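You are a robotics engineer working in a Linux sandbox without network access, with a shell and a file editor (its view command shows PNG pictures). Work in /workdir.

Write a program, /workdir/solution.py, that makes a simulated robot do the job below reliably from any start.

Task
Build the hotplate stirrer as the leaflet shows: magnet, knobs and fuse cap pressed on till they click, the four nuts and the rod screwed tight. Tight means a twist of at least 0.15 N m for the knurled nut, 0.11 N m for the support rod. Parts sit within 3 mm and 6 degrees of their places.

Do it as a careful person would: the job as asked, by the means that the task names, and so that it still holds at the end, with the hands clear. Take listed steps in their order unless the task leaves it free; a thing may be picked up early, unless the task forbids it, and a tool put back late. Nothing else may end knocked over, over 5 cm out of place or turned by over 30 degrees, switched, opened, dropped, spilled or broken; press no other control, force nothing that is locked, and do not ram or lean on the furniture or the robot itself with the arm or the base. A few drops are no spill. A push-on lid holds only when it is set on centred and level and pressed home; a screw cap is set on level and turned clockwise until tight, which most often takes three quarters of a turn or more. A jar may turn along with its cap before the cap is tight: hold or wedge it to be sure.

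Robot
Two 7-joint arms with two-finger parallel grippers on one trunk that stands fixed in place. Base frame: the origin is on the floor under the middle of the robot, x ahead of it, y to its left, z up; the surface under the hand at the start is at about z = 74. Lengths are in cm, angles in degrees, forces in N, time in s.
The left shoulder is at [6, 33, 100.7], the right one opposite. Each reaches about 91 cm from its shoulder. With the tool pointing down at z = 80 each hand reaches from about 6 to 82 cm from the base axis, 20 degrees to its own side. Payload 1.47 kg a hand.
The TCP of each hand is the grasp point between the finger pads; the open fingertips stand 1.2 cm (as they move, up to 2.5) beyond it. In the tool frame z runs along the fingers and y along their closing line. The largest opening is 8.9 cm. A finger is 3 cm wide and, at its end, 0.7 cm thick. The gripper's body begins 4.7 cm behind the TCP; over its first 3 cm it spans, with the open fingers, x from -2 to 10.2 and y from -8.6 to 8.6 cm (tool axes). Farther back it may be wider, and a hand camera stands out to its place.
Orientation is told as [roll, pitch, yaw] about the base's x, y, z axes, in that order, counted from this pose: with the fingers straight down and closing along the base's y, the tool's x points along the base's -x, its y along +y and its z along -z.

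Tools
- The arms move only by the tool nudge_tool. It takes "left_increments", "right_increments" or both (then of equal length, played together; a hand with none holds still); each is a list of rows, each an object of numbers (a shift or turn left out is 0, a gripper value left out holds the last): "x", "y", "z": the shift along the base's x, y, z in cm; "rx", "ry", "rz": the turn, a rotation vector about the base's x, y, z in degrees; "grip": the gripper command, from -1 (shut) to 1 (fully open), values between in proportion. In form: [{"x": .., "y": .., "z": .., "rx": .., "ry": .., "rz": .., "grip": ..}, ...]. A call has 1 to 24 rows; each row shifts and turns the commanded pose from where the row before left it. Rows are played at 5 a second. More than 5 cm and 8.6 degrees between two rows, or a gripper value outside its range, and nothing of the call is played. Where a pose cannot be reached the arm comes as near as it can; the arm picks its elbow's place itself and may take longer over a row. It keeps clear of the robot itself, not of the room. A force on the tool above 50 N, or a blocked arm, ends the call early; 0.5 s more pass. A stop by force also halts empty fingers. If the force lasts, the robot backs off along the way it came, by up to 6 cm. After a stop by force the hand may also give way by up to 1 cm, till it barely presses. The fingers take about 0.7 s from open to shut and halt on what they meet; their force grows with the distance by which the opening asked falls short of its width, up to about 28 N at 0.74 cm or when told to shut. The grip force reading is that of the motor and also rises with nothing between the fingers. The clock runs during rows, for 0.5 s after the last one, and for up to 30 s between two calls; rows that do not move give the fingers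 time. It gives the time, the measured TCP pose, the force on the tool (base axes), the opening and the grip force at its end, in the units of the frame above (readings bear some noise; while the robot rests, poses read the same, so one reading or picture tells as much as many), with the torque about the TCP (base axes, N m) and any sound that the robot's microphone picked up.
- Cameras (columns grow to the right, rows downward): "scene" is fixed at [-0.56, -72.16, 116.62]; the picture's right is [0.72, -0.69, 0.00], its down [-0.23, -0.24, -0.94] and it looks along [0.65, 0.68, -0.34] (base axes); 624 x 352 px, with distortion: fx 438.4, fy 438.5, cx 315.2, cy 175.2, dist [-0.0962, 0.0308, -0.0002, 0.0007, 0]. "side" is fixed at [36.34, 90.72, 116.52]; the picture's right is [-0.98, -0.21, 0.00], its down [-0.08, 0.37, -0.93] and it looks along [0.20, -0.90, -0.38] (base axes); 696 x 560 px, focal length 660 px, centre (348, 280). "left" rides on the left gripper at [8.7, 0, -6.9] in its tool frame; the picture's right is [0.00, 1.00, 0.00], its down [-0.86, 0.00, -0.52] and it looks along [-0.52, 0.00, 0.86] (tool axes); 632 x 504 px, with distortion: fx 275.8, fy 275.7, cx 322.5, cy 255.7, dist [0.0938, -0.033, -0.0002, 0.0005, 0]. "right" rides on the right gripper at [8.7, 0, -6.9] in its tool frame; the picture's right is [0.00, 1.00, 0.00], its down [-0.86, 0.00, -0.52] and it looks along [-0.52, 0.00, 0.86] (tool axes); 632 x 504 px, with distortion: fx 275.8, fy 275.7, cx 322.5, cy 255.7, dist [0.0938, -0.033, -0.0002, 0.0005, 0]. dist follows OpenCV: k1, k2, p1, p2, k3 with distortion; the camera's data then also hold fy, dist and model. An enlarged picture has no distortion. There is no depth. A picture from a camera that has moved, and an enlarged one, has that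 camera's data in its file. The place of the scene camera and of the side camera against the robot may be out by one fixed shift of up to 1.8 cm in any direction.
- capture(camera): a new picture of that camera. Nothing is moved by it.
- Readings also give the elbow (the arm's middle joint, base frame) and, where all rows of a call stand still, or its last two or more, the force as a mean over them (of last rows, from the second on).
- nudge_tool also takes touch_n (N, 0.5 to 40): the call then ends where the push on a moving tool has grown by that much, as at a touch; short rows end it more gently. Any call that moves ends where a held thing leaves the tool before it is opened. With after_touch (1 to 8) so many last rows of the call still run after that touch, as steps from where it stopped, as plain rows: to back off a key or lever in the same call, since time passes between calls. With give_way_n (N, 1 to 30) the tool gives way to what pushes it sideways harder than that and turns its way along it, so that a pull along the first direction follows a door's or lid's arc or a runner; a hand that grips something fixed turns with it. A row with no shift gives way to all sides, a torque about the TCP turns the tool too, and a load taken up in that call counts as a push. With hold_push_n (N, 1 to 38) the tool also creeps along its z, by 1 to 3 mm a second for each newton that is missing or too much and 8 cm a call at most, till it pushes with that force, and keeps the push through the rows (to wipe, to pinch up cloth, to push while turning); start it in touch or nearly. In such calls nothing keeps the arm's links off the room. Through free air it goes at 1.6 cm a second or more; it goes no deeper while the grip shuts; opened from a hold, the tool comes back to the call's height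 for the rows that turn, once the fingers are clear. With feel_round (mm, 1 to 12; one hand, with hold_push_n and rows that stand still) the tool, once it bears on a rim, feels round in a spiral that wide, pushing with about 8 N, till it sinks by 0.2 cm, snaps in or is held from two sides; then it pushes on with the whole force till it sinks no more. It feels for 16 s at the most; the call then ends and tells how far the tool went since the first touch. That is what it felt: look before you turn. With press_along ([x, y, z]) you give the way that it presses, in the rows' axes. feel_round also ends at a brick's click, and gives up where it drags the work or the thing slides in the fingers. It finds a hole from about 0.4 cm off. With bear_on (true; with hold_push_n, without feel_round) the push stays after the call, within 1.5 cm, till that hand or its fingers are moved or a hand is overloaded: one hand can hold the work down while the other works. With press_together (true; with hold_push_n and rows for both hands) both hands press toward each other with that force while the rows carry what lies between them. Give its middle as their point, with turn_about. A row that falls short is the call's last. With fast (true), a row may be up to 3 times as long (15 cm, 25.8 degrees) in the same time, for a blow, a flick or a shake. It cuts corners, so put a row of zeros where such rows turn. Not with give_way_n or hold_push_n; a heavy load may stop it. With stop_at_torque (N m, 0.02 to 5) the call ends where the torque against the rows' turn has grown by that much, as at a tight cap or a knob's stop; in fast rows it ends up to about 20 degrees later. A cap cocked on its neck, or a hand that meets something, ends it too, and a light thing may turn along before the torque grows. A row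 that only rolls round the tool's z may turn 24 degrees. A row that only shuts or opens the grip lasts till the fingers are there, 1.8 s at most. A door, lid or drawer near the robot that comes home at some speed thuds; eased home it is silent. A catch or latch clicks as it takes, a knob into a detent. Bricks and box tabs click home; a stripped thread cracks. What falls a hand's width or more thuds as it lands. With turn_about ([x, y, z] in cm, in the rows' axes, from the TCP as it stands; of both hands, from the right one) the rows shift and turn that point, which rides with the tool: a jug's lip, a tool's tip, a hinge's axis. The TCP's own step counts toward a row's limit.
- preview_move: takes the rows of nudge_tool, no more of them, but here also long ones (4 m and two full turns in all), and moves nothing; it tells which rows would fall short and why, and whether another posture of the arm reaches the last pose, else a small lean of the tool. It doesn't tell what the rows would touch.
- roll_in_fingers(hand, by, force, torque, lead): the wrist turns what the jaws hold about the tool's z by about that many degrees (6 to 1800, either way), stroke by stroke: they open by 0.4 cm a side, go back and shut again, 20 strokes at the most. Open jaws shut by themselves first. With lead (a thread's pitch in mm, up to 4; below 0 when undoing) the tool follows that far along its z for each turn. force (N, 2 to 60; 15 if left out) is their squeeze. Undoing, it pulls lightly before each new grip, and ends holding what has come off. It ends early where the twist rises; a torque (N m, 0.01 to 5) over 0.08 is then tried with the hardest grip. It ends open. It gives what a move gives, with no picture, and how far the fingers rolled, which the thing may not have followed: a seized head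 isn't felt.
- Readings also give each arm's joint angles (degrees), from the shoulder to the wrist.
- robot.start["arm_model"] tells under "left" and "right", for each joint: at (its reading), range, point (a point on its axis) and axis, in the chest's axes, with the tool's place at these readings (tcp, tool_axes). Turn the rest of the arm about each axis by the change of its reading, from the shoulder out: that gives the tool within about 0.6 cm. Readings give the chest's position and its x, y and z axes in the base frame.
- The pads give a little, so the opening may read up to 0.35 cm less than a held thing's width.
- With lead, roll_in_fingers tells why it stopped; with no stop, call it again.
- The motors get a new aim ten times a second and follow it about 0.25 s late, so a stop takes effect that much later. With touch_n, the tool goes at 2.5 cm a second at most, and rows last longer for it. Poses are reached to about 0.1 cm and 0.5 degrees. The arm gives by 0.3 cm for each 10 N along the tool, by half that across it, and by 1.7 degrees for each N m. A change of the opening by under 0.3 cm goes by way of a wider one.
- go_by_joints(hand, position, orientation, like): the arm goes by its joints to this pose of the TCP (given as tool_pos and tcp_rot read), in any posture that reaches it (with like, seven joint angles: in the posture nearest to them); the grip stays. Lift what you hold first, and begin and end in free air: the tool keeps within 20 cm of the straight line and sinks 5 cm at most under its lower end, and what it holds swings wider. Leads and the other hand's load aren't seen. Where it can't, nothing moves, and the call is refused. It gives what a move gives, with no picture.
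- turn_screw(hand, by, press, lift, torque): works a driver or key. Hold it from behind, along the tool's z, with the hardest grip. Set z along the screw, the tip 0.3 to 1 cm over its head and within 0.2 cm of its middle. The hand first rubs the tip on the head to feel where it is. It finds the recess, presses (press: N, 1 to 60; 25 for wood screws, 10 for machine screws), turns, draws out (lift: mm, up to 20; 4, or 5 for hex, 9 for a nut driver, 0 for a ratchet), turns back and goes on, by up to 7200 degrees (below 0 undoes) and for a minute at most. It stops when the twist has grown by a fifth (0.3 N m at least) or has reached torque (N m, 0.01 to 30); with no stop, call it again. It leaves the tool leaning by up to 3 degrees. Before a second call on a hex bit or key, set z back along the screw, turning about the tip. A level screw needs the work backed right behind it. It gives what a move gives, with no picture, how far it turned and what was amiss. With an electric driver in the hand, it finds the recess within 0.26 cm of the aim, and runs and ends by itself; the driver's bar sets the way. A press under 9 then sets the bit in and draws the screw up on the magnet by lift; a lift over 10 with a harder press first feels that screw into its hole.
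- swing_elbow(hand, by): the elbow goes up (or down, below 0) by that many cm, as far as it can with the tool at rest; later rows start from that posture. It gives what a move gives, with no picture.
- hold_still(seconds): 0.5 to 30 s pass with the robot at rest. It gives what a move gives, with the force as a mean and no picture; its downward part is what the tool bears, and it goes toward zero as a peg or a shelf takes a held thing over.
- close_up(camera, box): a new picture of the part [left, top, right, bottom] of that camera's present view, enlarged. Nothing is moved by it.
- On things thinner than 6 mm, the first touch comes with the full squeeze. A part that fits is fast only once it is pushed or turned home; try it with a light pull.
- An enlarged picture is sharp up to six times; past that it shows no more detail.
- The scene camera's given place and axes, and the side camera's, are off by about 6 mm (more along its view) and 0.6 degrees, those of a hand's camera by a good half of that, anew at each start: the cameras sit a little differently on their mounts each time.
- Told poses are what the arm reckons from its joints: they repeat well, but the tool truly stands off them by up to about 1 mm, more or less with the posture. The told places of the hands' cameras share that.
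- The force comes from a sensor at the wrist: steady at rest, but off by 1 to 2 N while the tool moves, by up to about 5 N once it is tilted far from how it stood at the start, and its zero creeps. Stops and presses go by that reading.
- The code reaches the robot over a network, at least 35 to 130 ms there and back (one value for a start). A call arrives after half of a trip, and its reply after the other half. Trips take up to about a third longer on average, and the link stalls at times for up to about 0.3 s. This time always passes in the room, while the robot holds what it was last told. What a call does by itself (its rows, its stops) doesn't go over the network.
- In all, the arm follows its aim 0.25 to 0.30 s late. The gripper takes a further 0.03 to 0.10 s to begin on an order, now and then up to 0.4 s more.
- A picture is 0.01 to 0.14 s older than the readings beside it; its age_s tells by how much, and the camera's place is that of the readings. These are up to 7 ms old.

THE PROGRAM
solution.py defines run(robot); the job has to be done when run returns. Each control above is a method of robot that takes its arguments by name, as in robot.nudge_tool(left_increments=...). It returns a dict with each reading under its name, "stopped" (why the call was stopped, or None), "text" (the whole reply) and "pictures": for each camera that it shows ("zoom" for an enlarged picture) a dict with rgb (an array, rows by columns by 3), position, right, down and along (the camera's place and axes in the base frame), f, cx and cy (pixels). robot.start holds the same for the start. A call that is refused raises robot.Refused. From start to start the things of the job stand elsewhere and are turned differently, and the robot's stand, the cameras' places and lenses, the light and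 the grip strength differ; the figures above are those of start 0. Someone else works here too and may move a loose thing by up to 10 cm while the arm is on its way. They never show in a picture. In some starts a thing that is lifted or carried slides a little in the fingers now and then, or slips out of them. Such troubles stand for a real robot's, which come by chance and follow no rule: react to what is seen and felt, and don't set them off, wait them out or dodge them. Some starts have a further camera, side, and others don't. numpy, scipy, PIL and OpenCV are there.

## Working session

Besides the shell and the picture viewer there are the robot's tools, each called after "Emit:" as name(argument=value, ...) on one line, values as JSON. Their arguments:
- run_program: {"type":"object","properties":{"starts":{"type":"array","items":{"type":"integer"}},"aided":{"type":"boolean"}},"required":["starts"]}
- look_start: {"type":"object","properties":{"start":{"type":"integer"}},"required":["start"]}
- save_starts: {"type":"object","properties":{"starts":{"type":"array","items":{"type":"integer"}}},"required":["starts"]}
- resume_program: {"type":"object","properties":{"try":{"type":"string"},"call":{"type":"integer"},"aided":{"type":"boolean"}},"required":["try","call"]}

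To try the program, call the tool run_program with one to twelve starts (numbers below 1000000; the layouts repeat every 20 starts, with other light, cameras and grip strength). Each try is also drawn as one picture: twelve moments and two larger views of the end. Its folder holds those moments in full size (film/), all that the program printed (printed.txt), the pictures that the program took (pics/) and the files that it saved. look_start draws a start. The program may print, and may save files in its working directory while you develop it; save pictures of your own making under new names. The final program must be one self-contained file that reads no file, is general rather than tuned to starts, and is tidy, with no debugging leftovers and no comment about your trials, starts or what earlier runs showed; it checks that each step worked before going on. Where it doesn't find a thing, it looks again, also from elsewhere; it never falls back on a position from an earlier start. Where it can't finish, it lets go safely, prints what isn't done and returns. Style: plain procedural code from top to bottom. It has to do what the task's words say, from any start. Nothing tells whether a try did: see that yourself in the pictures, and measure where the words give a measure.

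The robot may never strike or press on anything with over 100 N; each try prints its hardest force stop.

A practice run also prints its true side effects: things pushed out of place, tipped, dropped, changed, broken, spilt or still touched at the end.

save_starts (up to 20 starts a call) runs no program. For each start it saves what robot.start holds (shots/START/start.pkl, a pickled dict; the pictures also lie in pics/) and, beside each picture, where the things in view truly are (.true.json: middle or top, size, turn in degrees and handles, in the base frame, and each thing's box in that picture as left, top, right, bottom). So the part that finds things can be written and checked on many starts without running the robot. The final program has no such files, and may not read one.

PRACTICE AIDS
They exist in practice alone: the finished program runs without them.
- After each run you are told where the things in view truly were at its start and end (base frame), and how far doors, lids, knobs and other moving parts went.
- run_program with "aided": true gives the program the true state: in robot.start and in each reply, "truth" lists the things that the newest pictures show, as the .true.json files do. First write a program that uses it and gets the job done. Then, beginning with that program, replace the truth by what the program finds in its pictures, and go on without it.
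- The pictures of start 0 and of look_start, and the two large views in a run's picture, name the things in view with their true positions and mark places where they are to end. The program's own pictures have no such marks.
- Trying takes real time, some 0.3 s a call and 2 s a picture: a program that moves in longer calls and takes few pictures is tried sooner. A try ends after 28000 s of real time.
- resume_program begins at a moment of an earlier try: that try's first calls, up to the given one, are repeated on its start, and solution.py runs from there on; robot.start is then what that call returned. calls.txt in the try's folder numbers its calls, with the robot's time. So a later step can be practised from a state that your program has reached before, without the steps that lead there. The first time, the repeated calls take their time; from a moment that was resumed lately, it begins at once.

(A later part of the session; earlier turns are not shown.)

```bash
cd /workdir; cat src/00_head.py src/50_move.py src/60_plan.py
```

```text
"""Builds the hotplate stirrer from its leaflet, guided by the two hand cameras and the wrist force.

Lengths are in cm and angles in degrees. A pose is a 4 x 4 matrix in the base frame.
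"""
import re
from itertools import product

import cv2
import numpy as np
from scipy.spatial.transform import Rotation



# ---------------------------------------------------------------- moving and looking

def note(job, reply):
    """Keeps the readings of a reply, and whether the last click heard was one that holds."""
    job['read'].update({name: value for name, value in reply.items() if name.startswith(('left_', 'right_'))})
    for sound in re.findall(r'snap|pop', ' '.join(line for line in reply['text'].split('\n') if line.startswith('heard'))):
        job['clicked'] = sound == 'snap'
    return reply


def tool_of(job, hand):
    axes = Rotation.from_euler('xyz', job['read'][hand + '_tcp_rot'], degrees=True).as_matrix() @ DOWN
    return pose_of(job['read'][hand + '_tool_pos'], axes)


def width_of(job, hand):
    return float(np.clip(job['read'][hand + '_width'], 0, 8.88))


def grip_row(width):
    return {'grip': float(np.clip(width / 4.44 - 1, -1, 1))}


def held_by(job, hand):
    return job['held'] if job['held'] and job['held']['hand'] == hand else None


def play(job, hand, rows, **options):
    """Plays any number of rows. Tells whether they were stopped, and raises where a carried thing is lost."""
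    held = held_by(job, hand)
    for done in range(0, len(rows), 24):
        reply = note(job, job['robot'].nudge_tool(**{hand + '_increments': rows[done:done + 24]}, **options))
        if held:
            held['thing']['pose'] = tool_of(job, hand) @ held['pose']
            if width_of(job, hand) < held['width'] - 0.3 or 'left the tool' in (reply['stopped'] or ''):
                job['held'] = None
                raise RuntimeError(f"the {held['thing']['kind']} has left the fingers")
        if reply['stopped']:
            return True
    return False


def rows_along(poses):
    steps = [np.r_[b[:3, 3] - a[:3, 3], turn_vector(b[:3, :3] @ a[:3, :3].T)] for a, b in zip(poses, poses[1:])]
    return [dict(zip(('x', 'y', 'z', 'rx', 'ry', 'rz'), map(float, step))) for step in steps]


def between(start, goal, step, angle=8.0, roll=None):
    """The poses on the straight way to a goal. The tool rolls about its z by the amount nearest to the given one."""
    swing = np.cross(start[:3, 2], goal[:3, 2])
    swing = swing / (np.linalg.norm(swing) + 1e-9) * np.degrees(np.arccos(np.clip(start[:3, 2] @ goal[:3, 2], -1, 1)))
    least = heading((turn(swing) @ start[:3, :3]).T @ goal[:3, 0])
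    roll = least if roll is None else roll + wrapped(least - roll)
    shift = goal[:3, 3] - start[:3, 3]
    count = int(max(1, np.ceil(np.linalg.norm(shift) / step), np.ceil(np.hypot(roll, np.linalg.norm(swing)) / angle)))
    return [pose_of(start[:3, 3] + share * shift, turn(share * swing) @ start[:3, :3] @ turn([0, 0, share * roll]))
            for share in np.arange(1, count + 1) / count]


def move_to(job, hand, goal, step=2.0, angle=6.0, **options):
    start = tool_of(job, hand)
    return play(job, hand, rows_along([start] + between(start, goal, step, angle)), **options)


def shift_by(job, hand, shift, step=2.0, **options):
    count = int(np.clip(np.ceil(np.linalg.norm(shift) / step), 1, 24))
    return play(job, hand, [dict(zip('xyz', map(float, np.array(shift) / count)))] * count, **options)


def settle(job, hand, goal, point=(0, 0, 0)):
    """Brings the tool to a pose, and a point of its frame above all, as nearly as the arm can."""
    for _ in range(3):
        tool = tool_of(job, hand)
        if np.linalg.norm(carry(tool, point) - carry(goal, point)) < 0.06 and off_by(tool, goal) < 0.13:
            break
        move_to(job, hand, goal)


def within_reach(job, hand, tool):
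    """A pose, drawn in toward the shoulder as far as the arm's length asks."""
    for _ in range(3):
        inward = (job['shoulder'][hand] - wrist_of(job, hand, tool)) * [1, 1, 0]
        lack = np.linalg.norm(job['shoulder'][hand] - wrist_of(job, hand, tool)) - ARM_LENGTH + 0.8
        tool = shifted(tool, max(lack, 0) * inward / np.linalg.norm(inward))
    return tool


def off_by(pose, goal):
    """How far a pose is off its goal; a degree counts as 2 mm."""
    return np.linalg.norm(pose[:3, 3] - goal[:3, 3]) + 0.2 * np.linalg.norm(turn_vector(pose[:3, :3] @ goal[:3, :3].T))


def wound_now(job, hand):
    """The hand's present winding. It lies beyond 0 or 360 where the elbow is swung to make up for it."""
    last_joint = job['read'][hand + '_joint angles'][6] + 180
    return last_joint + wrapped(winding(job, hand, tool_of(job, hand)) - last_joint)


def route(job, hand, goal, width, roll):
    """The legs of a free way to a pose: straight, or else up and across, and then down, at the lowest clear height."""
    start, held = tool_of(job, hand), held_by(job, hand)
    points = np.vstack([hand_points(opening) for opening in {width_of(job, hand), width}])
    if held:
        load = surface(SHAPES[held['thing']['kind']], 1.0, 0.2)
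        points = np.vstack([points, np.column_stack([carry(held['pose'], load[:, :3]), load[:, 3]])])
    things = all_but(job, held and held['thing']) + [dict(kind='hand', pose=tool_of(job, OTHER[hand]))]
    for height in [0] + list(np.arange(max(start[2, 3], goal[2, 3]), 116, 2.5)):
        up, over = [shifted(end, [0, 0, max(0, height - end[2, 3])]) for end in (start, goal)]
        across = [within_reach(job, hand, pose) for pose in between(up, over, 3.0, 7.5, roll)]
        if all(arm_room(job, hand, pose, points, things).min() > 1.0 for pose in across[:None if height else -1]):
            break
    rise = [within_reach(job, hand, pose) for pose in between(start, up, 3.0)] if up[2, 3] > start[2, 3] else []
    if over[2, 3] <= goal[2, 3]:
        return [rise + rise[-1:] + across + [goal]]
    return [rise + rise[-1:] + across, [within_reach(job, hand, pose) for pose in between(over, goal, 2.5)] + [goal]]


def follow(job, hand, poses, width=None):
    """Moves through some poses. Tells whether the tool got to the last one."""
    rows = rows_along([tool_of(job, hand)] + poses)
    if width is not None:
        rows[min(2, len(rows) - 1)].update(grip_row(width))
    if play(job, hand, rows):
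        raise RuntimeError(f'the {hand} arm met something')
    return off_by(tool_of(job, hand), poses[-1]) < 1.0


def cramped(job, hand):
    """Whether the shoulder has turned over, or the elbow has sunk to one side."""
    joints, tool = job['read'][hand + '_joint angles'], tool_of(job, hand)
    inward = -SIDE[hand] * heading(tool[:3, 3] - job['shoulder'][hand])
    return abs(joints[0] - inward) > 80 or (abs(joints[4]) > 80 and tilt_of(tool) > 150)


def rest_pose(job, hand, outward=25.0, wound=100.0, height=104.0):
    place = job['shoulder'][hand] * [1, 1, 0] + 56 * direction(SIDE[hand] * outward) + [0, 0, height]
    return pointing_down(job, hand, place, wound)


def ease(job, hand, goal):
    """Rises over all things, and swings the arm into its plain posture, elbow on top, on the way to a goal."""
    held, tool = held_by(job, hand), tool_of(job, hand)
    tops = [carry(thing['pose'], [0, 0, BOUNDS[thing['kind']][5]])[2] for thing in all_but(job, held and held['thing'])
            if thing['kind'] in COUNTS]
    height = max([96] + tops) + 8 if not held else max(104, max(tops) + 6 + np.linalg.norm(held['pose'][:3, 3]))
    if tool[2, 3] < height - 1:
        follow(job, hand, [within_reach(job, hand, pose) for pose in between(tool, shifted(tool, [0, 0, height - tool[2, 3]]), 3.0)])
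    outward, wound = SIDE[hand] * heading(goal[:3, 3] - job['shoulder'][hand]), np.clip(winding(job, hand, goal), 15, 345)
    poses = [rest_pose(job, hand, angle, wound, height) for angle in (outward, outward / 2 + 12, 25)]
    pose = next((pose for pose in poses if gap(pose[:3, 3], tool_of(job, OTHER[hand])[:3, 3]) > 35), poses[-1])
    orientation = Rotation.from_matrix(pose[:3, :3] @ DOWN).as_euler('xyz', degrees=True)
    like = [float(angle) for angle in (-SIDE[hand] * heading(pose[:3, 3] - job['shoulder'][hand]), 20, 0, 85, 0, 75, wound - 180)]
    note(job, job['robot'].go_by_joints(hand=hand, position=pose[:3, 3].tolist(), orientation=orientation.tolist(), like=like))


def travel(job, hand, goal, width=None):
    """Goes to a pose through free air, and sets the opening on the way."""
    for again in (False, True):
        if again or cramped(job, hand):
            ease(job, hand, goal)
        roll = SIDE[hand] * (wound_now(job, hand) - winding(job, hand, goal))
        legs = route(job, hand, goal, width or width_of(job, hand), roll)
        if all(follow(job, hand, leg, width) and (again or not cramped(job, hand)) for leg in legs):
            return
    raise RuntimeError(f'the {hand} arm did not get to {goal[:3, 3].round()}')


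def park(job, hand):
    goal = rest_pose(job, hand, wound=np.clip(wound_now(job, hand), 30, 330))
    if gap(tool_of(job, hand)[:3, 3], goal[:3, 3]) > 3:
        travel(job, hand, goal)


def take_turn(job, hand):
    """Gets the other hand out of this one's way."""
    job['hand'] = OTHER[hand]
    park(job, OTHER[hand])
    job['hand'] = hand


def look(job, hand, middle=None, radius=None, subject=None):
    """A view from a hand's camera: all of it, or enlarged round a point. It knows what may hide the subject."""
    lens = job['lens'][hand]
    size = np.array(lens['rgb'].shape[1::-1], float)
    centre, half = size / 2, size / 2
    if middle is not None:
        seen = local(tool_of(job, hand) @ job['camera'][hand] @ job['camera_error'][hand], middle)
        flat = seen[:2] / max(seen[2], 1.0)
        half = half * np.clip(2 * lens['f'] * radius / max(seen[2], 1.0) / size[1], 1 / 6, 1)
        centre = np.clip(lens['f'] * flat * (1 + lens['dist'][0] * min(flat @ flat, 1)) + [lens['cx'], lens['cy']], half, size - half)
    box = np.clip(np.r_[centre - half, centre + half].round(), 0, np.r_[size, size])
    picture = note(job, job['robot'].close_up(camera=hand, box=[int(edge) for edge in box]))['pictures']['zoom']
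    view = make_view(picture, job['camera_error'][hand])
    view['tool'] = make_view(picture)['camera'] @ np.linalg.inv(job['camera'][hand])
    own = dict(blocks=finger_shape(width_of(job, hand))['blocks'] + HAND_BLOCKS[:2])
    near = [thing for thing in all_but(job, subject) if middle is None or gap(thing['pose'][:3, 3], middle) < radius + 16]
    view['hidden_by'] = [(own, view['tool'])] + [(SHAPES[thing['kind']], thing['pose']) for thing in near
                                                 if not thing['kind'].endswith('mat')]
    return view


def viewpoints(job, hand, thing, distance):
    """Two free tool poses from which the hand's camera sees a thing well, and from different sides."""
    middle = middle_of(thing['kind'], thing['pose'])
    bounds = BOUNDS[thing['kind']]
    marks = carry(thing['pose'], [[0.7 * x, 0.7 * y, 0.3 + 0.6 * z] for x in bounds[:2] for y in bounds[2:4] for z in bounds[4:]])
    others = [other for other in all_but(job, thing) if gap(other['pose'][:3, 3], middle) < 22 and other['pose'][2, 3] < middle[2] + 9]
    options = []
    for lean, back, wound in product((0, 25, 50), (0, 7, 14), range(20 + 10 * (job['setbacks'] % 3), 341, 30)):
        tool = pointing_down(job, hand, middle, wound, lean) @ pose_of([0, 0, -distance - back])
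        if spare_reach(job, hand, tool) > 2:
            eye = (tool @ job['camera'][hand])[:3, 3]
            hidden = np.any([behind(SHAPES[other['kind']], other['pose'], marks, eye, 0.1) for other in others] or [[False]], 0)
            options.append((lean / 30 + back / 7 + 4 * hidden.mean(), wound, eye, tool))
    points, chosen = hand_points(width_of(job, hand)), []
    last_wound, last_eye = wound_now(job, hand), np.zeros(3)
    for _ in range(2):
        for _, wound, eye, tool in sorted(options, key=lambda option: option[0] + abs(option[1] - last_wound) / 200):
            if np.linalg.norm(eye - last_eye) > 7 and arm_room(job, hand, tool, points, job['things']).min() > 1.2:
                chosen.append(tool)
                last_wound, last_eye = wound, eye
                break
    return chosen


# ---------------------------------------------------------------- choosing grasps and places

# Where the fingers take each kind: x and y of the spot, how low the fingertips go, the way in which they close
# (0 is along y), the width there, and the opening with which they come.
GRIPS = {
    'housing': [(-5.2, 0, 3.3, 90, 0.55, 3.1)],
    'fuse': [(0, 0, 2.35, 0, 0.62, 2.0)], 'rod': [(0, 0, 16.0, 0, 1.0, 3.0)],
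    'board': [(0, 0, 0.7, 90, 1.77, 2.9), (0, 0, 0.7, 0, 3.56, 4.8)],
    'panel': [(-0.1, 0, 0.48, 90, 2.4, 3.8), (-0.1, 0, 0.48, 0, 4.18, 5.4)],
    'motor': [(0, 0, 1.7, 0, 4.38, 5.7)], 'magnet': [(0, 0, 0.17, 0, 4.78, 6.0)], 'cap': [(0, 0, 0.5, 0, 2.06, 3.3)],
    'red knob': [(0, 0, 0.4, 0, 2.94, 4.2)], 'blue knob': [(0, 0, 0.4, 0, 2.94, 4.2)],
    'shield': [(0, 6.52, 0.28, 0, 0.15, 1.8)], 'heater': [(0, 0, 0.7, 0, 1.98, 2.7)],
    'spacer': [(0, 0, 1.0, 0, 1.6, 2.8)], 'nut': [(0, 0, 0.17, 0, 2.16, 3.3)]}
LOOSE = 0.7


def first(pair):
    return pair[0]


def like_poses(kind, pose):
    """All the poses that a thing may as well be said to have."""
    axes = [pose[:3, :3]] if kind in SYMMETRY else [upright_along(pose[:3, 2]), upright_along(-pose[:3, 2])]
    return [centred(kind, middle_of(kind, pose), base @ turn([0, 0, yaw]))
            for base in axes[:2 if kind in REVERSIBLE else 1] for yaw in range(0, 360, SYMMETRY.get(kind, 15))]


def grasps_of(kind, steepest):
    """The ways to hold a kind, the plainest first. Each has the tool's pose in the thing's frame."""
    leans = [lean for lean in (0, 15, -15, 35, -35, 45, -45, 55, -55) if abs(lean) <= steepest]
    slides = (0, 0.4, -0.4, 0.75, -0.75, 1.1, -1.1) if steepest else (0,)
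    grasps = []
    for rank, (x, y, low, way, width, opening) in enumerate(GRIPS[kind]):
        coming, leaving = [np.vstack([hand_points(width + 0.3), hand_points(wide)]) for wide in (opening, width + LOOSE)]
        for flip, lean, slide, rise in product((0, 180) if kind in SYMMETRY else (0,), leans, slides, (0, 0.25, 0.45)):
            axes = turn([0, 0, way + flip]) @ turn([0, lean, 0]) @ DOWN
            pose = pose_of([x, y, low + rise] - axes @ [slide, 0, tip_reach(width)], axes)
            inner = carry(pose, coming[:, :3])
            drop = max(0, (coming[:, 3] - inner[:, 2]).max() + 0.02)
            if drop < 0.55 and distance_to(SHAPES[kind], inner).min() > 0.07:
                grasps.append(dict(cost=0.3 * rank + abs(lean) / 25 + abs(slide) + 3 * rise + 2 * drop, pose=pose, drop=drop,
                                   width=width, opening=opening, coming=coming, leaving=leaving))
    return sorted(grasps, key=lambda grasp: grasp['cost'])


def strain(job, hand, tool, wanted):
    """How awkward a tool pose is for the arm, given the winding that it would like; infinite where it is out of reach."""
    if tool[2, 2] > -0.5 or abs(tool[2, 1]) > 0.6:
        return np.inf
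    spare, wound = spare_reach(job, hand, tool), winding(job, hand, tool)
    if spare < 1.2 or not 6 < wound < 350:
        return np.inf
    failures = sum(2 if off_by(tool, pose) < 5 else 0.6 * (gap(tool[:3, 3], pose[:3, 3]) < 4)
                   for other, pose in job['failed'] if other == hand)
    across = max(0, -SIDE[hand] * heading(tool[:3, 3] - job['shoulder'][hand]) - 40) / 15
    return 0.5 * max(0, 4 - spare) + max(0, abs(wound - 175) - 145) / 20 + abs(wound - wanted) / 300 + 1 + tool[2, 2] + across + failures


def best_tool(job, hand, options, wanted, points, things, limit):
    """Of some (cost, tool pose) pairs, the one that suits the arm best and leaves it room, if that costs under a limit."""
    best = (limit, None)
    for cost, tool in sorted([(cost + strain(job, hand, tool, wanted), tool) for cost, tool in options], key=first):
        if cost >= best[0]:
            break
        if (carry(tool, points[:, :3])[:, 2] - points[:, 3]).min() > TABLE and arm_room(job, hand, tool, points, things).min() > 0:
            room = min(arm_room(job, hand, shifted(tool, back * -tool[:3, 2]), points, things).min() for back in (0.5, 3.5))
            best = min(best, (cost + 5 * max(0, 0.5 - room), tool), key=first)
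    return best


def plan(job, thing, goals, steepest, may_drop):
    """The cheapest way to take a thing and to bring it to one of some (cost, pose) goals; None if there is none."""
    kind, others = thing['kind'], all_but(job, thing)
    starts, best = like_poses(kind, thing['pose']), dict(cost=12.0)
    for grasp in grasps_of(kind, steepest):
        for hand in SIDE if may_drop or not grasp['drop'] else ():
            cost = grasp['cost'] + 0.4 * (hand != job['hand'])
            if cost >= best['cost']:
                continue
            wanted = wound_now(job, hand)
            takes = [(cost, start @ grasp['pose']) for start in starts]
            cost, take = best_tool(job, hand, takes, wanted, grasp['coming'], others, best['cost'])
            if take is None:
                continue
            wanted = 165 + 400 * SIDE[hand] if kind == 'rod' else winding(job, hand, take)
            puts = [(cost + extra, shifted(goal @ grasp['pose'], [0, 0, grasp['drop']])) for extra, goal in goals]
            cost, put = best_tool(job, hand, puts, wanted, grasp['leaving'], others, best['cost'])
            if put is not None:
                best = dict(cost=cost, hand=hand, grasp=grasp, take=take, put=put)
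    return best if 'hand' in best else None


def free_places(job, thing, hands, shunned):
    """Some (cost, pose) pairs at which a thing can stand level and in the clear, where one of the hands reaches it."""
    kind, bounds = thing['kind'], BOUNDS[thing['kind']]
    cells = CHART.reshape(-1, 3)
    ground = ground_at(job, cells)
    standing = [other for other in all_but(job, thing) + shunned if not other['kind'].endswith('mat')]
    free = room_at([dict(other, pose=shifted(other['pose'], [0, 0, 9])) for other in standing], cells + [0, 0, 10], 0 * ground) > 1
    clear = 0
    for level, colour in ((TABLE, 'table'), (TABLE + MAT, 'mat')):
        usable = (free & (ground == level)).reshape(CHART.shape[:2]) & (cv2.blur(job['chart'][colour], (3, 3)) > 0.45)
        clear = clear + 0.5 * cv2.distanceTransform(np.uint8(usable), cv2.DIST_L2, 5)
    far = np.min([np.abs(gap(cells.T, job['shoulder'][hand]) - 48) for hand in hands], 0)
    costs = 0.35 * np.maximum(0, bounds[1] + 3 - clear.ravel()) + 0.3 * np.maximum(0, far - 16) + gap(cells.T, thing['pose'][:3, 3]) / 50
    costs[(clear.ravel() < bounds[1] + 0.3) | (far > 21)] = np.inf
    rim = [[x, y, 0] for x in np.linspace(*bounds[:2], 5) for y in np.linspace(*bounds[2:4], 7)]
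    places = []
    for _ in range(6):
        cell = costs.argmin()
        for yaw in range(0, 360, 30) if np.isfinite(costs[cell]) else ():
            pose = flat_pose(*cells[cell, :2], ground[cell], yaw)
            if kind not in SYMMETRY or sample(clear, 2 * (carry(pose, rim) - cells[0])[None, :, 1::-1]).min() > 0.3:
                places.append((costs[cell], pose))
        costs[gap(cells.T, cells[cell]) < 8] = np.inf
    return places


def reach_over(job, hand, point):
    """The spare reach of a hand that points down at a point."""
    return spare_reach(job, hand, pose_of(point, DOWN))


def housing_place(job):
    """Where on the bare table the housing should stand, so that the arms reach all its seats and the top plate."""
    housing = things_of(job, 'housing')[0]
    rods = things_of(job, 'rod')
    rod_hands = [hand for hand in SIDE if hand == 'left' or (rods and reach_over(job, hand, carry(rods[0]['pose'], [0, 0, 20])) > 2.5)]
    wishes = [(rod_hands, (11.3, 5, 25.5), 4.0), (['left'], (2.1, 0, 13), 2.0), (['left'], (11.3, -5, 12), 0.7)]
    wishes += [(['right'], (x, y, 13), 0.25) for x, y in STUDS + [(-9.6, 4.6), (-9.6, -4.6)]]
    # The farther the right hand must lean to get at the top plate, the more room it needs in front of it.
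    corner = np.full(2, np.inf)
    for plate in things_of(job, 'top'):
        lack = max(0, 2.5 - reach_over(job, 'right', plate['pose'][:3, 3] + [0, -7.5, 4]))
        corner = plate['pose'][:2, 3] - [min(17.5, 11.5 + 0.6 * lack), 20]
    between_mats = np.abs(CHART[0, :, 1] - housing['pose'][1, 3]) < 7
    table_edge = CHART[np.argmax(cv2.blur(job['chart']['table'][:, between_mats], (1, 5)).mean(1) > 0.5), 0, 0]
    foot = surface(dict(blocks=[(-13.3, 13.3, -8.3, 8.3, 0, 0.1)]), 2.0, 0)[:, :3]
    options = [(np.inf, housing['pose'])]
    for x, y in product(np.arange(-18, 0.1), np.arange(-5, 5.1, 0.5)):
        pose = shifted(housing['pose'], [x, y, 0])
        if (x, y) == (0, 0) or (ground_at(job, carry(pose, foot)).max() == TABLE and carry(pose, foot)[:, 0].min() > table_edge - 2):
            cost = sum(weight * max(0, 3 - max(reach_over(job, hand, carry(pose, seat)) for hand in hands)) for hands, seat, weight in wishes)
            cost += np.maximum(0, pose[:2, 3] - corner).sum() + 0.05 * np.hypot(x, 2 * y)
            options.append((cost + ((x, y) != (0, 0)) * (0.7 + 0.4 * len(in_the_way(job, pose))), pose))
    return min(options, key=first)[1]


def in_the_way(job, place):
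    """The loose things that the housing would meet, or come too near, on its way to a place."""
    start = things_of(job, 'housing')[0]['pose']
    met = []
    for thing in things_of(job, *GRIPS):
        if thing['kind'] not in ('housing', *ON_MAT):
            points = carry(thing['pose'], surface(dict(blocks=[BOUNDS[thing['kind']]]), 3.0, 0)[:, :3])
            before, after = [distance_to(SHAPES['housing'], local(pose, points)).min() for pose in (start, place)]
            if after < min(1.5, before - 0.3):
                met.append(thing)
    return met
```

```bash
cd /workdir; cat src/70_handle.py src/90_job.py
```

```text
# ---------------------------------------------------------------- surveying

# How many there are of each kind, in the order in which they are told apart best.
COUNTS = {'housing': 1, 'top': 1, 'shield': 1, 'heater': 1, 'rod': 1, 'fuse': 1, 'board': 1, 'panel': 1, 'magnet': 1,
          'motor': 1, 'red knob': 1, 'blue knob': 1, 'nut': 4, 'cap': 1, 'spacer': 4}

# Two rounds of lookouts for the left hand, mirrored for the right: x, y, z, lean and winding.
LOOKOUTS = [[(38, 23, 104, 0, 15), (60, 23, 104, 0, 15), (60, 23, 104, 25, 15)],
            [(48, 44, 102, 0, 15), (76, 33, 101, 35, 15), (44, 6, 102, 0, 40), (68, 12, 104, 25, 170)]]


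def calibrate(job, hand):
    """Finds how a hand's camera sits on its mount, from the open fingers in its picture."""
    view = make_view(job['robot'].close_up(camera=hand, box=[130, 270, 510, 504])['pictures']['zoom'])
    error, support = camera_error(dict(view, camera=job['camera'][hand]), width_of(job, hand))
    if support > job['calibrated'][hand]:
        job['camera_error'][hand], job['calibrated'][hand] = error, support


def survey(job):
    """Looks over the table with both hands, from new places each time, and lists the things that are not known yet."""
    rounds = job['surveys']
    job['surveys'] += 1
    views = []
    for hand in SIDE:
        take_turn(job, hand)
        own = []
        for x, y, z, lean, wound in LOOKOUTS[rounds % 2]:
            aside = 5 * direction(100 * rounds) * (rounds > 1)
            travel(job, hand, within_reach(job, hand, pointing_down(job, hand, [x, y * SIDE[hand], z] + aside, wound, lean)), 8.88)
            if job['calibrated'][hand] < 0.6:
                calibrate(job, hand)
            own.append(look(job, hand))
        tint = job['tint'].setdefault(hand, table_tint(own))
        for view in own:
            sort_colours(view, tint)
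            view['hidden_by'] = view['hidden_by'][:1]
        views += own
    if not things_of(job, 'plates mat') or not things_of(job, 'parts mat'):
        job['chart'] = chart_of(views)
        job['things'] += [thing for thing in find_furniture(views, job['chart']) if not things_of(job, thing['kind'])]
    for kind, count in COUNTS.items():
        missing = count - len(things_of(job, kind))
        if missing > 0:
            found = [(merit - 0.4 * sum(gap(pose[:3, 3], place) < 2 for place in job['mistaken']), pose)
                     for merit, pose in sightings(views, kind, job['things'])]
            job['things'] += [dict(kind=kind, pose=pose) for pose in best_of(found, missing)]


def set_pose(job, thing, pose):
    """Notes where a thing is. What is built into the housing moves with it."""
    thing['pose'] = pose
    for other in job['things']:
        if thing['kind'] == 'housing' and 'seat' in other:
            other['pose'] = pose @ other['seat']


def plain_face(view, pose):
    """Whether the middle of the top plate's face is evenly light in a view, as it is if the plate is really there."""
    pixels = project(view, carry(pose, [[x, y, BOUNDS['top'][5]] for x in range(-4, 5) for y in range(-4, 5)]))[0]
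    dark, light = np.percentile(sample(view['lab'], pixels[None])[0, :, 0], [20, 80])
    return dark > max(40, 0.8 * light)


def grounded(job, views, kind, pose):
    """The pose of a level thing, set down on what it stands on. Where that is sure, the camera's seat is learnt too."""
    x0, x1, y0, y1 = BOUNDS[kind][:4] + [-0.4, 0.4, -0.4, 0.4]
    levels = np.unique(ground_at(job, carry(pose, [[x, y, 0] for x in (x0, 0, x1) for y in (y0, 0, y1)])))
    near = 0.5 if len(levels) == 1 else 0.29
    if kind in ('rod', 'fuse') and levels.max() > TABLE + MAT:
        levels, near = [TABLE + MAT], 1.1
    rise = min(np.subtract(levels, pose[2, 3]), key=abs)
    if abs(rise) > near:
        return pose
    if near != 0.5 or kind in ON_MAT:
        return fit(views, SHAPES[kind], shifted(pose, [0, 0, rise]), [0.3, 0.3, 0.001, 0.01, 0.01, 2], 0.2)[0]
    hand = job['hand']
    pose, job['certainty'][hand] = fit_with_camera(views, SHAPES[kind], shifted(pose, [0, 0, rise]), job['certainty'][hand])
    job['camera_error'][hand] = np.linalg.solve(views[0]['tool'] @ job['camera'][hand], views[0]['camera'])
    return pose


def inspect(job, thing):
    """Measures a thing from near by, from two sides. Forgets it, and tells so, if it is not there."""
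    kind = thing['kind']
    middle, radius = middle_of(kind, thing['pose']), np.linalg.norm(BOUNDS[kind][1::2] * [1, 1, 0.5])
    distance = float(np.clip(9 + radius, 11, 18))
    hands = sorted(SIDE, key=lambda hand: max(60, gap(middle, job['shoulder'][hand])) + 3 * (hand != job['hand']))
    hand, tools = next(((hand, tools) for hand in hands if len(tools := viewpoints(job, hand, thing, distance)) == 2), (None, ()))
    views = []
    for tool in tools:
        take_turn(job, hand)
        travel(job, hand, tool)
        views.append(look(job, hand, middle, radius + 2.5, thing))
    pose, support = measure(views, kind, middle, 2.0) if views else (None, 0)
    if support > 0.5 and pose[2, 3] > TABLE - 1 and (kind != 'top' or plain_face(views[0], pose)):
        pose = grounded(job, views, kind, pose) if tilt_of(pose) < 0.5 else pose
        set_pose(job, thing, right_way_round(views, kind, pose) if kind in HOLLOW else pose)
        return True
    job['things'] = all_but(job, thing)
    job['mistaken'].append(middle)
    return False


def fetch(job, kind):
    """A loose thing of a kind, freshly measured; the one last handled comes first."""
    for searches in range(5):
        if searches:
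            survey(job)
        loose = [thing for thing in things_of(job, kind) if 'seat' not in thing]
        for thing in sorted(loose, key=lambda thing: (not thing.get('handled'), thing['pose'][0, 3])):
            if inspect(job, thing):
                return thing
    raise LookupError(f'no {kind} was found')


def track_housing(job, hand):
    """Measures the housing anew from where the hand is."""
    housing = things_of(job, 'housing')[0]
    view = look(job, hand, subject=housing)
    pose, support = fit([view], SHAPES['housing'], housing['pose'], [0.3, 0.3, 0.001, 0.001, 0.001, 1.5], 0.3)
    if support < 0.33:
        job['housing_astray'] = True
        raise RuntimeError('the housing is not where it was')
    set_pose(job, housing, pose)


# ---------------------------------------------------------------- handling

def pick(job, thing, move):
    """Shuts the fingers on a thing, as a planned move says."""
    hand, take, grasp = move['hand'], move['take'], move['grasp']
    take_turn(job, hand)
    job['trying'] = (hand, take)
    travel(job, hand, take @ pose_of([0, 0, -3.5]), grasp['opening'])
    settle(job, hand, take @ pose_of([0, 0, -3.5]))
    thing['handled'] = True
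    touched = move_to(job, hand, take, 0.35, touch_n=4)
    if touched and off_by(tool_of(job, hand), take) < 1.0:
        play(job, hand, [grip_row(grasp['width'] + 0.3)])
        touched = move_to(job, hand, take, 0.2, touch_n=4)
    if touched:
        raise RuntimeError(f"the fingers met something at the {thing['kind']}")
    settle(job, hand, take)
    play(job, hand, [grip_row(0)])
    if not -0.45 < width_of(job, hand) - grasp['width'] < 0.25 or width_of(job, hand) < 0.02:
        raise RuntimeError(f"the fingers missed the {thing['kind']}")
    job['held'] = dict(hand=hand, thing=thing, pose=np.linalg.inv(grasp['pose']), width=width_of(job, hand))
    job['held']['origin'] = take @ job['held']['pose']
    job['trying'] = (hand, move['put'])


def lift(job):
    held = job['held']
    if shift_by(job, held['hand'], [0, 0, 2.0], 0.4, touch_n=9):
        let_go(job)
        raise RuntimeError(f"the {held['thing']['kind']} is caught")


def let_go(job):
    """Opens the fingers a little and draws them back."""
    hand = job['hand']
    kind = job['held']['thing']['kind'] if job['held'] else None
    job['held'] = None
    play(job, hand, [grip_row(width_of(job, hand) + (1.5 if kind in ('shield', 'housing') else LOOSE))])
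    move_to(job, hand, within_reach(job, hand, tool_of(job, hand) @ pose_of([0, 0, -6.5 if kind == 'rod' else -4])), 1.0)


def set_down(job, put):
    """Lowers the held thing till the tool is at a pose, or till it touches, and lets go."""
    hand = job['hand']
    travel(job, hand, shifted(put, [0, 0, 2.0]))
    settle(job, hand, shifted(put, [0, 0, 2.0]))
    shift_by(job, hand, [0, 0, -2.05], 0.15, touch_n=3)
    if job['held']['thing']['kind'] in ('rod', 'fuse') and tool_of(job, hand)[2, 3] > put[2, 3] + 0.4:
        play(job, hand, [{}] * 5, hold_push_n=4, press_along=[0, 0, -1], feel_round=3)
    let_go(job)


def set_aside(job, thing, hands, shunned=()):
    """Stands a thing upright on a free place, where one of the hands can take it from above."""
    kind, places = thing['kind'], free_places(job, thing, hands, list(shunned))
    if tilt_of(thing['pose']) > 130:
        # What stands on its head gets only as far as its side in one go.
        thing['pose'] = end_for_end(kind, thing['pose'])
        places = [(cost, centred(kind, carry(pose, [0, 0, BOUNDS[kind][1]]), pose[:3, :3] @ turn([0, 90, 0]))) for cost, pose in places]
    move = plan(job, thing, places, 55, True)
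    if move is None:
        raise RuntimeError(f'the {kind} cannot be taken where it is')
    pick(job, thing, move)
    lift(job)
    set_down(job, move['put'])
    thing['set_aside'] = True


def check_hold(job):
    """Measures how the held thing sits in the fingers."""
    held = job['held']
    kind, tool = held['thing']['kind'], tool_of(job, held['hand'])
    shape, guess = SHAPES[kind], tool @ held['pose']
    view = look(job, held['hand'], middle_of(kind, guess), np.linalg.norm(BOUNDS[kind][1::2] * [1, 1, 0.5]) + 1.5, held['thing'])
    swivel = 3.0 if kind in SYMMETRY else 1.0 if kind == 'rod' else 0.2
    pose, support = fit([view], shape, guess, [0.15, 0.05, 0.04, swivel, swivel, swivel], 0.7 if kind == 'shield' else 0.2, tool[:3, :3])
    slid = [(tool @ pose_of([x, 0, z + 2], turn([0, swing, 0])) @ pose_of([0, 0, -2]) @ held['pose'])
            for x, z, swing in product((-0.3, 0, 0.3), (0, 0.3, 0.6, 1.0), (-14, -7, 0, 7, 14))]
    for guess in best_of(scan(view, shape, slid, 0.1, 0.1), 3) if support < 0.65 else ():
        other, other_support = fit([view], shape, guess, [0.3, 0.05, 0.3, swivel, 6, swivel], 0.2, tool[:3, :3])
        if other_support > support + 0.12:
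            pose, support = other, other_support
    if support < 0.35:
        raise RuntimeError(f'the {kind} is not seen in the fingers')
    held['thing']['pose'], held['pose'] = pose, np.linalg.inv(tool) @ pose


def recover(job):
    """After a setback: puts back what is held, or else draws the hand back."""
    job['setbacks'] += 1
    if job['trying']:
        job['failed'].append(job['trying'])
    job['trying'] = None
    if job['held']:
        set_down(job, job['held']['origin'] @ np.linalg.inv(job['held']['pose']))
    else:
        let_go(job)


# ---------------------------------------------------------------- the job

# The steps in the leaflet's order. Each has a kind, the x, y and z of its foot in the housing once it is home,
# the z at which it first meets its seat, and the force with which it is pushed there.
STEPS = [('fuse', 11.31, -5, 5.8, 8.0, 4), ('board', -9.0, 0, 3.6, 4.5, 6), ('motor', 2.11, 0, 1.4, 2.3, 8),
         ('cap', 11.31, -5, 7.5, 9.0, 16), ('panel', -8.9, 0, 5.8, 7.4, 5), ('magnet', 2.11, 0, 4.6, 5.55, 12),
         ('red knob', -9.6, 4.62, 6.2, 7.4, 16), ('blue knob', -9.6, -4.62, 6.2, 7.4, 16),
         ('shield', 2.11, 0, 5.8, 9.33, 4), *[('spacer', x, y, 5.95, 9.33, 4) for x, y in STUDS],
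         ('heater', 2.11, 0, 7.95, 9.33, 6), *[('nut', x, y, 8.3, 9.33, 4) for x, y in STUDS],
         ('top', 2.11, 0, 7.45, 9.33, 4), ('rod', 11.31, 5, 5.8, 7.1, 4)]
CLICKING = ('cap', 'magnet', 'red knob', 'blue knob')


def new_job(robot):
    start = robot.start
    job = dict(robot=robot, read={}, things=[], hand='left', held=None, trying=None, clicked=False, housing_astray=True,
               setbacks=0, surveys=0, drags=0, failed=[], mistaken=[], tint={})
    note(job, start)
    job['shoulder'] = {hand: np.array(start['chest position']) + [6, 33 * side, 0] for hand, side in SIDE.items()}
    job['lens'] = {hand: start['pictures'][hand] for hand in SIDE}
    job['camera'] = {hand: np.linalg.inv(tool_of(job, hand)) @ make_view(job['lens'][hand])['camera'] for hand in SIDE}
    job['camera_error'] = {hand: np.eye(4) for hand in SIDE}
    job['certainty'] = {hand: np.diag(1 / np.r_[0.07, 0.07, 0.05, np.radians([0.25] * 3)] ** 2) for hand in SIDE}
    job['calibrated'] = {hand: 0.0 for hand in SIDE}
    return job


def seat_of(job, step, z=None):
    return things_of(job, 'housing')[0]['pose'] @ pose_of([step[1], step[2], step[3] if z is None else z])


def squared_up(kind, pose, seat):
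    """A seat's pose, turned as nearly like a thing's pose as the thing's symmetry allows."""
    own = heading(pose[:3, 0] + np.cross(pose[:3, 1], [0, 0, 1]))
    return flat_pose(*seat[:3, 3], own + (wrapped(heading(seat[:3, 0]) - own, SYMMETRY[kind]) if kind in SYMMETRY else 0))


def is_at(kind, pose, seat, above=0.25):
    """Whether a thing stands square on a seat, or at most some way above it."""
    turned = np.linalg.norm(turn_vector(squared_up(kind, pose, seat)[:3, :3] @ pose[:3, :3].T))
    return gap(pose[:3, 3], seat[:3, 3]) < 0.5 and -0.4 < pose[2, 3] - seat[2, 3] < above and turned < 5


def set_housing(job):
    """Drags the housing by its divider to where the arms reach all its seats. Tells whether it stands there."""
    housing = fetch(job, 'housing')
    place = housing_place(job)
    if gap(place[:3, 3], housing['pose'][:3, 3]) < 0.9 + 0.5 * job['drags'] or job['drags'] > 4:
        return True
    job['drags'] += 1
    for thing in in_the_way(job, place):
        if inspect(job, thing):
            set_aside(job, thing, ['right'], [dict(housing, pose=place)])
    move = plan(job, housing, [(0, place)], 35, False)
    if move is None:
        raise RuntimeError('the housing cannot be taken')
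    pick(job, housing, move)
    shift = place[:3, 3] - housing['pose'][:3, 3]
    shift_by(job, move['hand'], shift * (1 + 0.6 / np.linalg.norm(shift)), 0.6, touch_n=30)
    let_go(job)
    return False


def put_in(job, step, put):
    """Brings the held thing over its seat, lowers it and pushes it as deep as it goes without turning."""
    kind, _, _, foot, rim, push = step
    held, hand = job['held'], job['hand']
    foot = THREADS[kind][0] if kind in THREADS else foot
    rise = max(rim, 5.0) + 1.2 - foot
    travel(job, hand, shifted(put, [0, 0, rise]))
    for _ in range(3):
        check_hold(job)
        track_housing(job, hand)
        seat = squared_up(kind, held['thing']['pose'], seat_of(job, step, foot))
        put = seat @ np.linalg.inv(held['pose'])
        settle(job, hand, shifted(put, [0, 0, rise]), held['pose'][:3, 3])
        if not move_to(job, hand, shifted(put, [0, 0, rim - foot + 0.5]), 0.4, touch_n=4):
            settle(job, hand, shifted(put, [0, 0, rim - foot + 0.5]), held['pose'][:3, 3])
            shift_by(job, hand, [0, 0, foot - rim - 0.75], 0.12, touch_n=2.5)
        margin = min(0.6 * (rim - foot), max(0.3, 0.2 * (rim - foot)))
        feel = dict(feel_round=3) if held['thing']['pose'][2, 3] > seat[2, 3] + margin else {}
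        play(job, hand, [{}] * 5, hold_push_n=push, press_along=[0, 0, -1], **feel)
        if held['thing']['pose'][2, 3] < seat[2, 3] + margin or (kind in CLICKING and job['clicked']):
            return
        shift_by(job, hand, [0, 0, seat[2, 3] + rise - held['thing']['pose'][2, 3]], 0.5, touch_n=9)
    raise RuntimeError(f'the {kind} does not go into its seat')


def press_home(job, step):
    """Presses on a thing with shut fingers till it clicks."""
    kind = step[0]
    top = seat_of(job, step, step[3] + BOUNDS[kind][5] + tip_reach(0))
    options = [(0, pose @ pose_of([0, 0, 0], DOWN)) for pose in like_poses('cap', top)]
    for hand in sorted(SIDE, key=lambda hand: hand != job['hand']):
        tool = best_tool(job, hand, options, 100, hand_points(0), [thing for thing in job['things'] if thing['kind'] != kind], 9)[1]
        if tool is not None:
            take_turn(job, hand)
            travel(job, hand, shifted(tool, [0, 0, 2]), 0)
            shift_by(job, hand, [0, 0, -2.3], 0.12, touch_n=3)
            for force in (15, 28):
                if not job['clicked']:
                    play(job, hand, [{}] * 6, hold_push_n=force)
            shift_by(job, hand, [0, 0, 4], 1.0)
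            return
    raise RuntimeError(f'no hand reaches the {kind}')


def seen_home(job, thing, step):
    """Whether a thing sits in its seat, as seen from where the hand is or else from two sides."""
    kind = thing['kind']
    seat = squared_up(kind, thing['pose'], seat_of(job, step))
    thing['pose'] = seat
    view = look(job, job['hand'], middle_of(kind, seat), np.linalg.norm(BOUNDS[kind][1::2] * [1, 1, 0.5]) + 1.5, thing)
    pose, support = fit([view], SHAPES[kind], seat, [0.05, 0.05, 0.4, 1, 1, 1], 0.25)
    if support > 0.5 and is_at(kind, pose, seat) and (kind != 'top' or plain_face(view, pose)):
        return True
    return inspect(job, thing) and is_at(kind, thing['pose'], seat)


def build_in(job, step):
    """One go at a step. Tells whether the step is done."""
    kind = step[0]
    thing = fetch(job, kind)
    home, seat = seat_of(job, step), seat_of(job, step, THREADS[kind][0] if kind in THREADS else None)
    started = is_at(kind, thing['pose'], home, seat[2, 3] - home[2, 3] + 0.25)
    job['clicked'] = job['clicked'] and started
    if kind == 'top':
        carry_top(job, thing, seat)
    elif kind in THREADS or not started:
        upright = kind in (*CLICKING, *THREADS, 'shield', 'heater')
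        move = plan(job, thing, [(0, pose) for pose in like_poses(kind, seat) if pose[2, 2] > 0], 0 if upright else 35, False)
        if move is None and kind in ON_MAT:
            raise RuntimeError(f'no hand can bring the {kind} to its seat')
        if move is None or (move['cost'] > 6 and not thing.get('set_aside') and kind not in ON_MAT):
            set_aside(job, thing, [hand for hand in SIDE if reach_over(job, hand, seat[:3, 3] + [0, 0, 5]) > 1.5] or SIDE)
            return False
        pick(job, thing, move)
        if not started:
            lift(job)
            put_in(job, step, move['put'])
        if kind in THREADS:
            screw_down(job, seat_of(job, step))
            thing['pose'][2, 3] = home[2, 3]
            tighten_nut(job) if kind == 'nut' else tighten_rod(job, thing)
        let_go(job)
    job['trying'] = None
    if not seen_home(job, thing, step):
        raise RuntimeError(f'the {kind} is not in its seat')
    if kind in CLICKING and not job['clicked']:
        press_home(job, step)
    thing['seat'] = np.linalg.inv(things_of(job, 'housing')[0]['pose']) @ squared_up(kind, thing['pose'], seat_of(job, step))
    job['clicked'] = False
    return True


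def persevere(job, step):
    """Goes at a step, with the housing in place, till it is done or has failed too often."""
    failures = (RuntimeError, job['robot'].Refused)
    troubled = False
    for _ in range(12):
        try:
            if troubled:
                recover(job)
            troubled = False
            if job['housing_astray']:
                job['housing_astray'] = not set_housing(job)
            elif build_in(job, step):
                return
        except failures as trouble:
            print('setback:', trouble)
            troubled = True
    raise LookupError(f'the {step[0]} could not be built in')


def run(robot):
    job = new_job(robot)
    for done, step in enumerate(STEPS):
        try:
            persevere(job, step)
        except LookupError as trouble:
            print(f'Stopped: {trouble}. Not done:', ', '.join(step[0] for step in STEPS[done:]))
            break
    for hand in SIDE:
        try:
            if held_by(job, hand):
                recover(job)
            park(job, hand)
        except (RuntimeError, robot.Refused) as trouble:
            print(f'The {hand} hand is not clear:', trouble)
```

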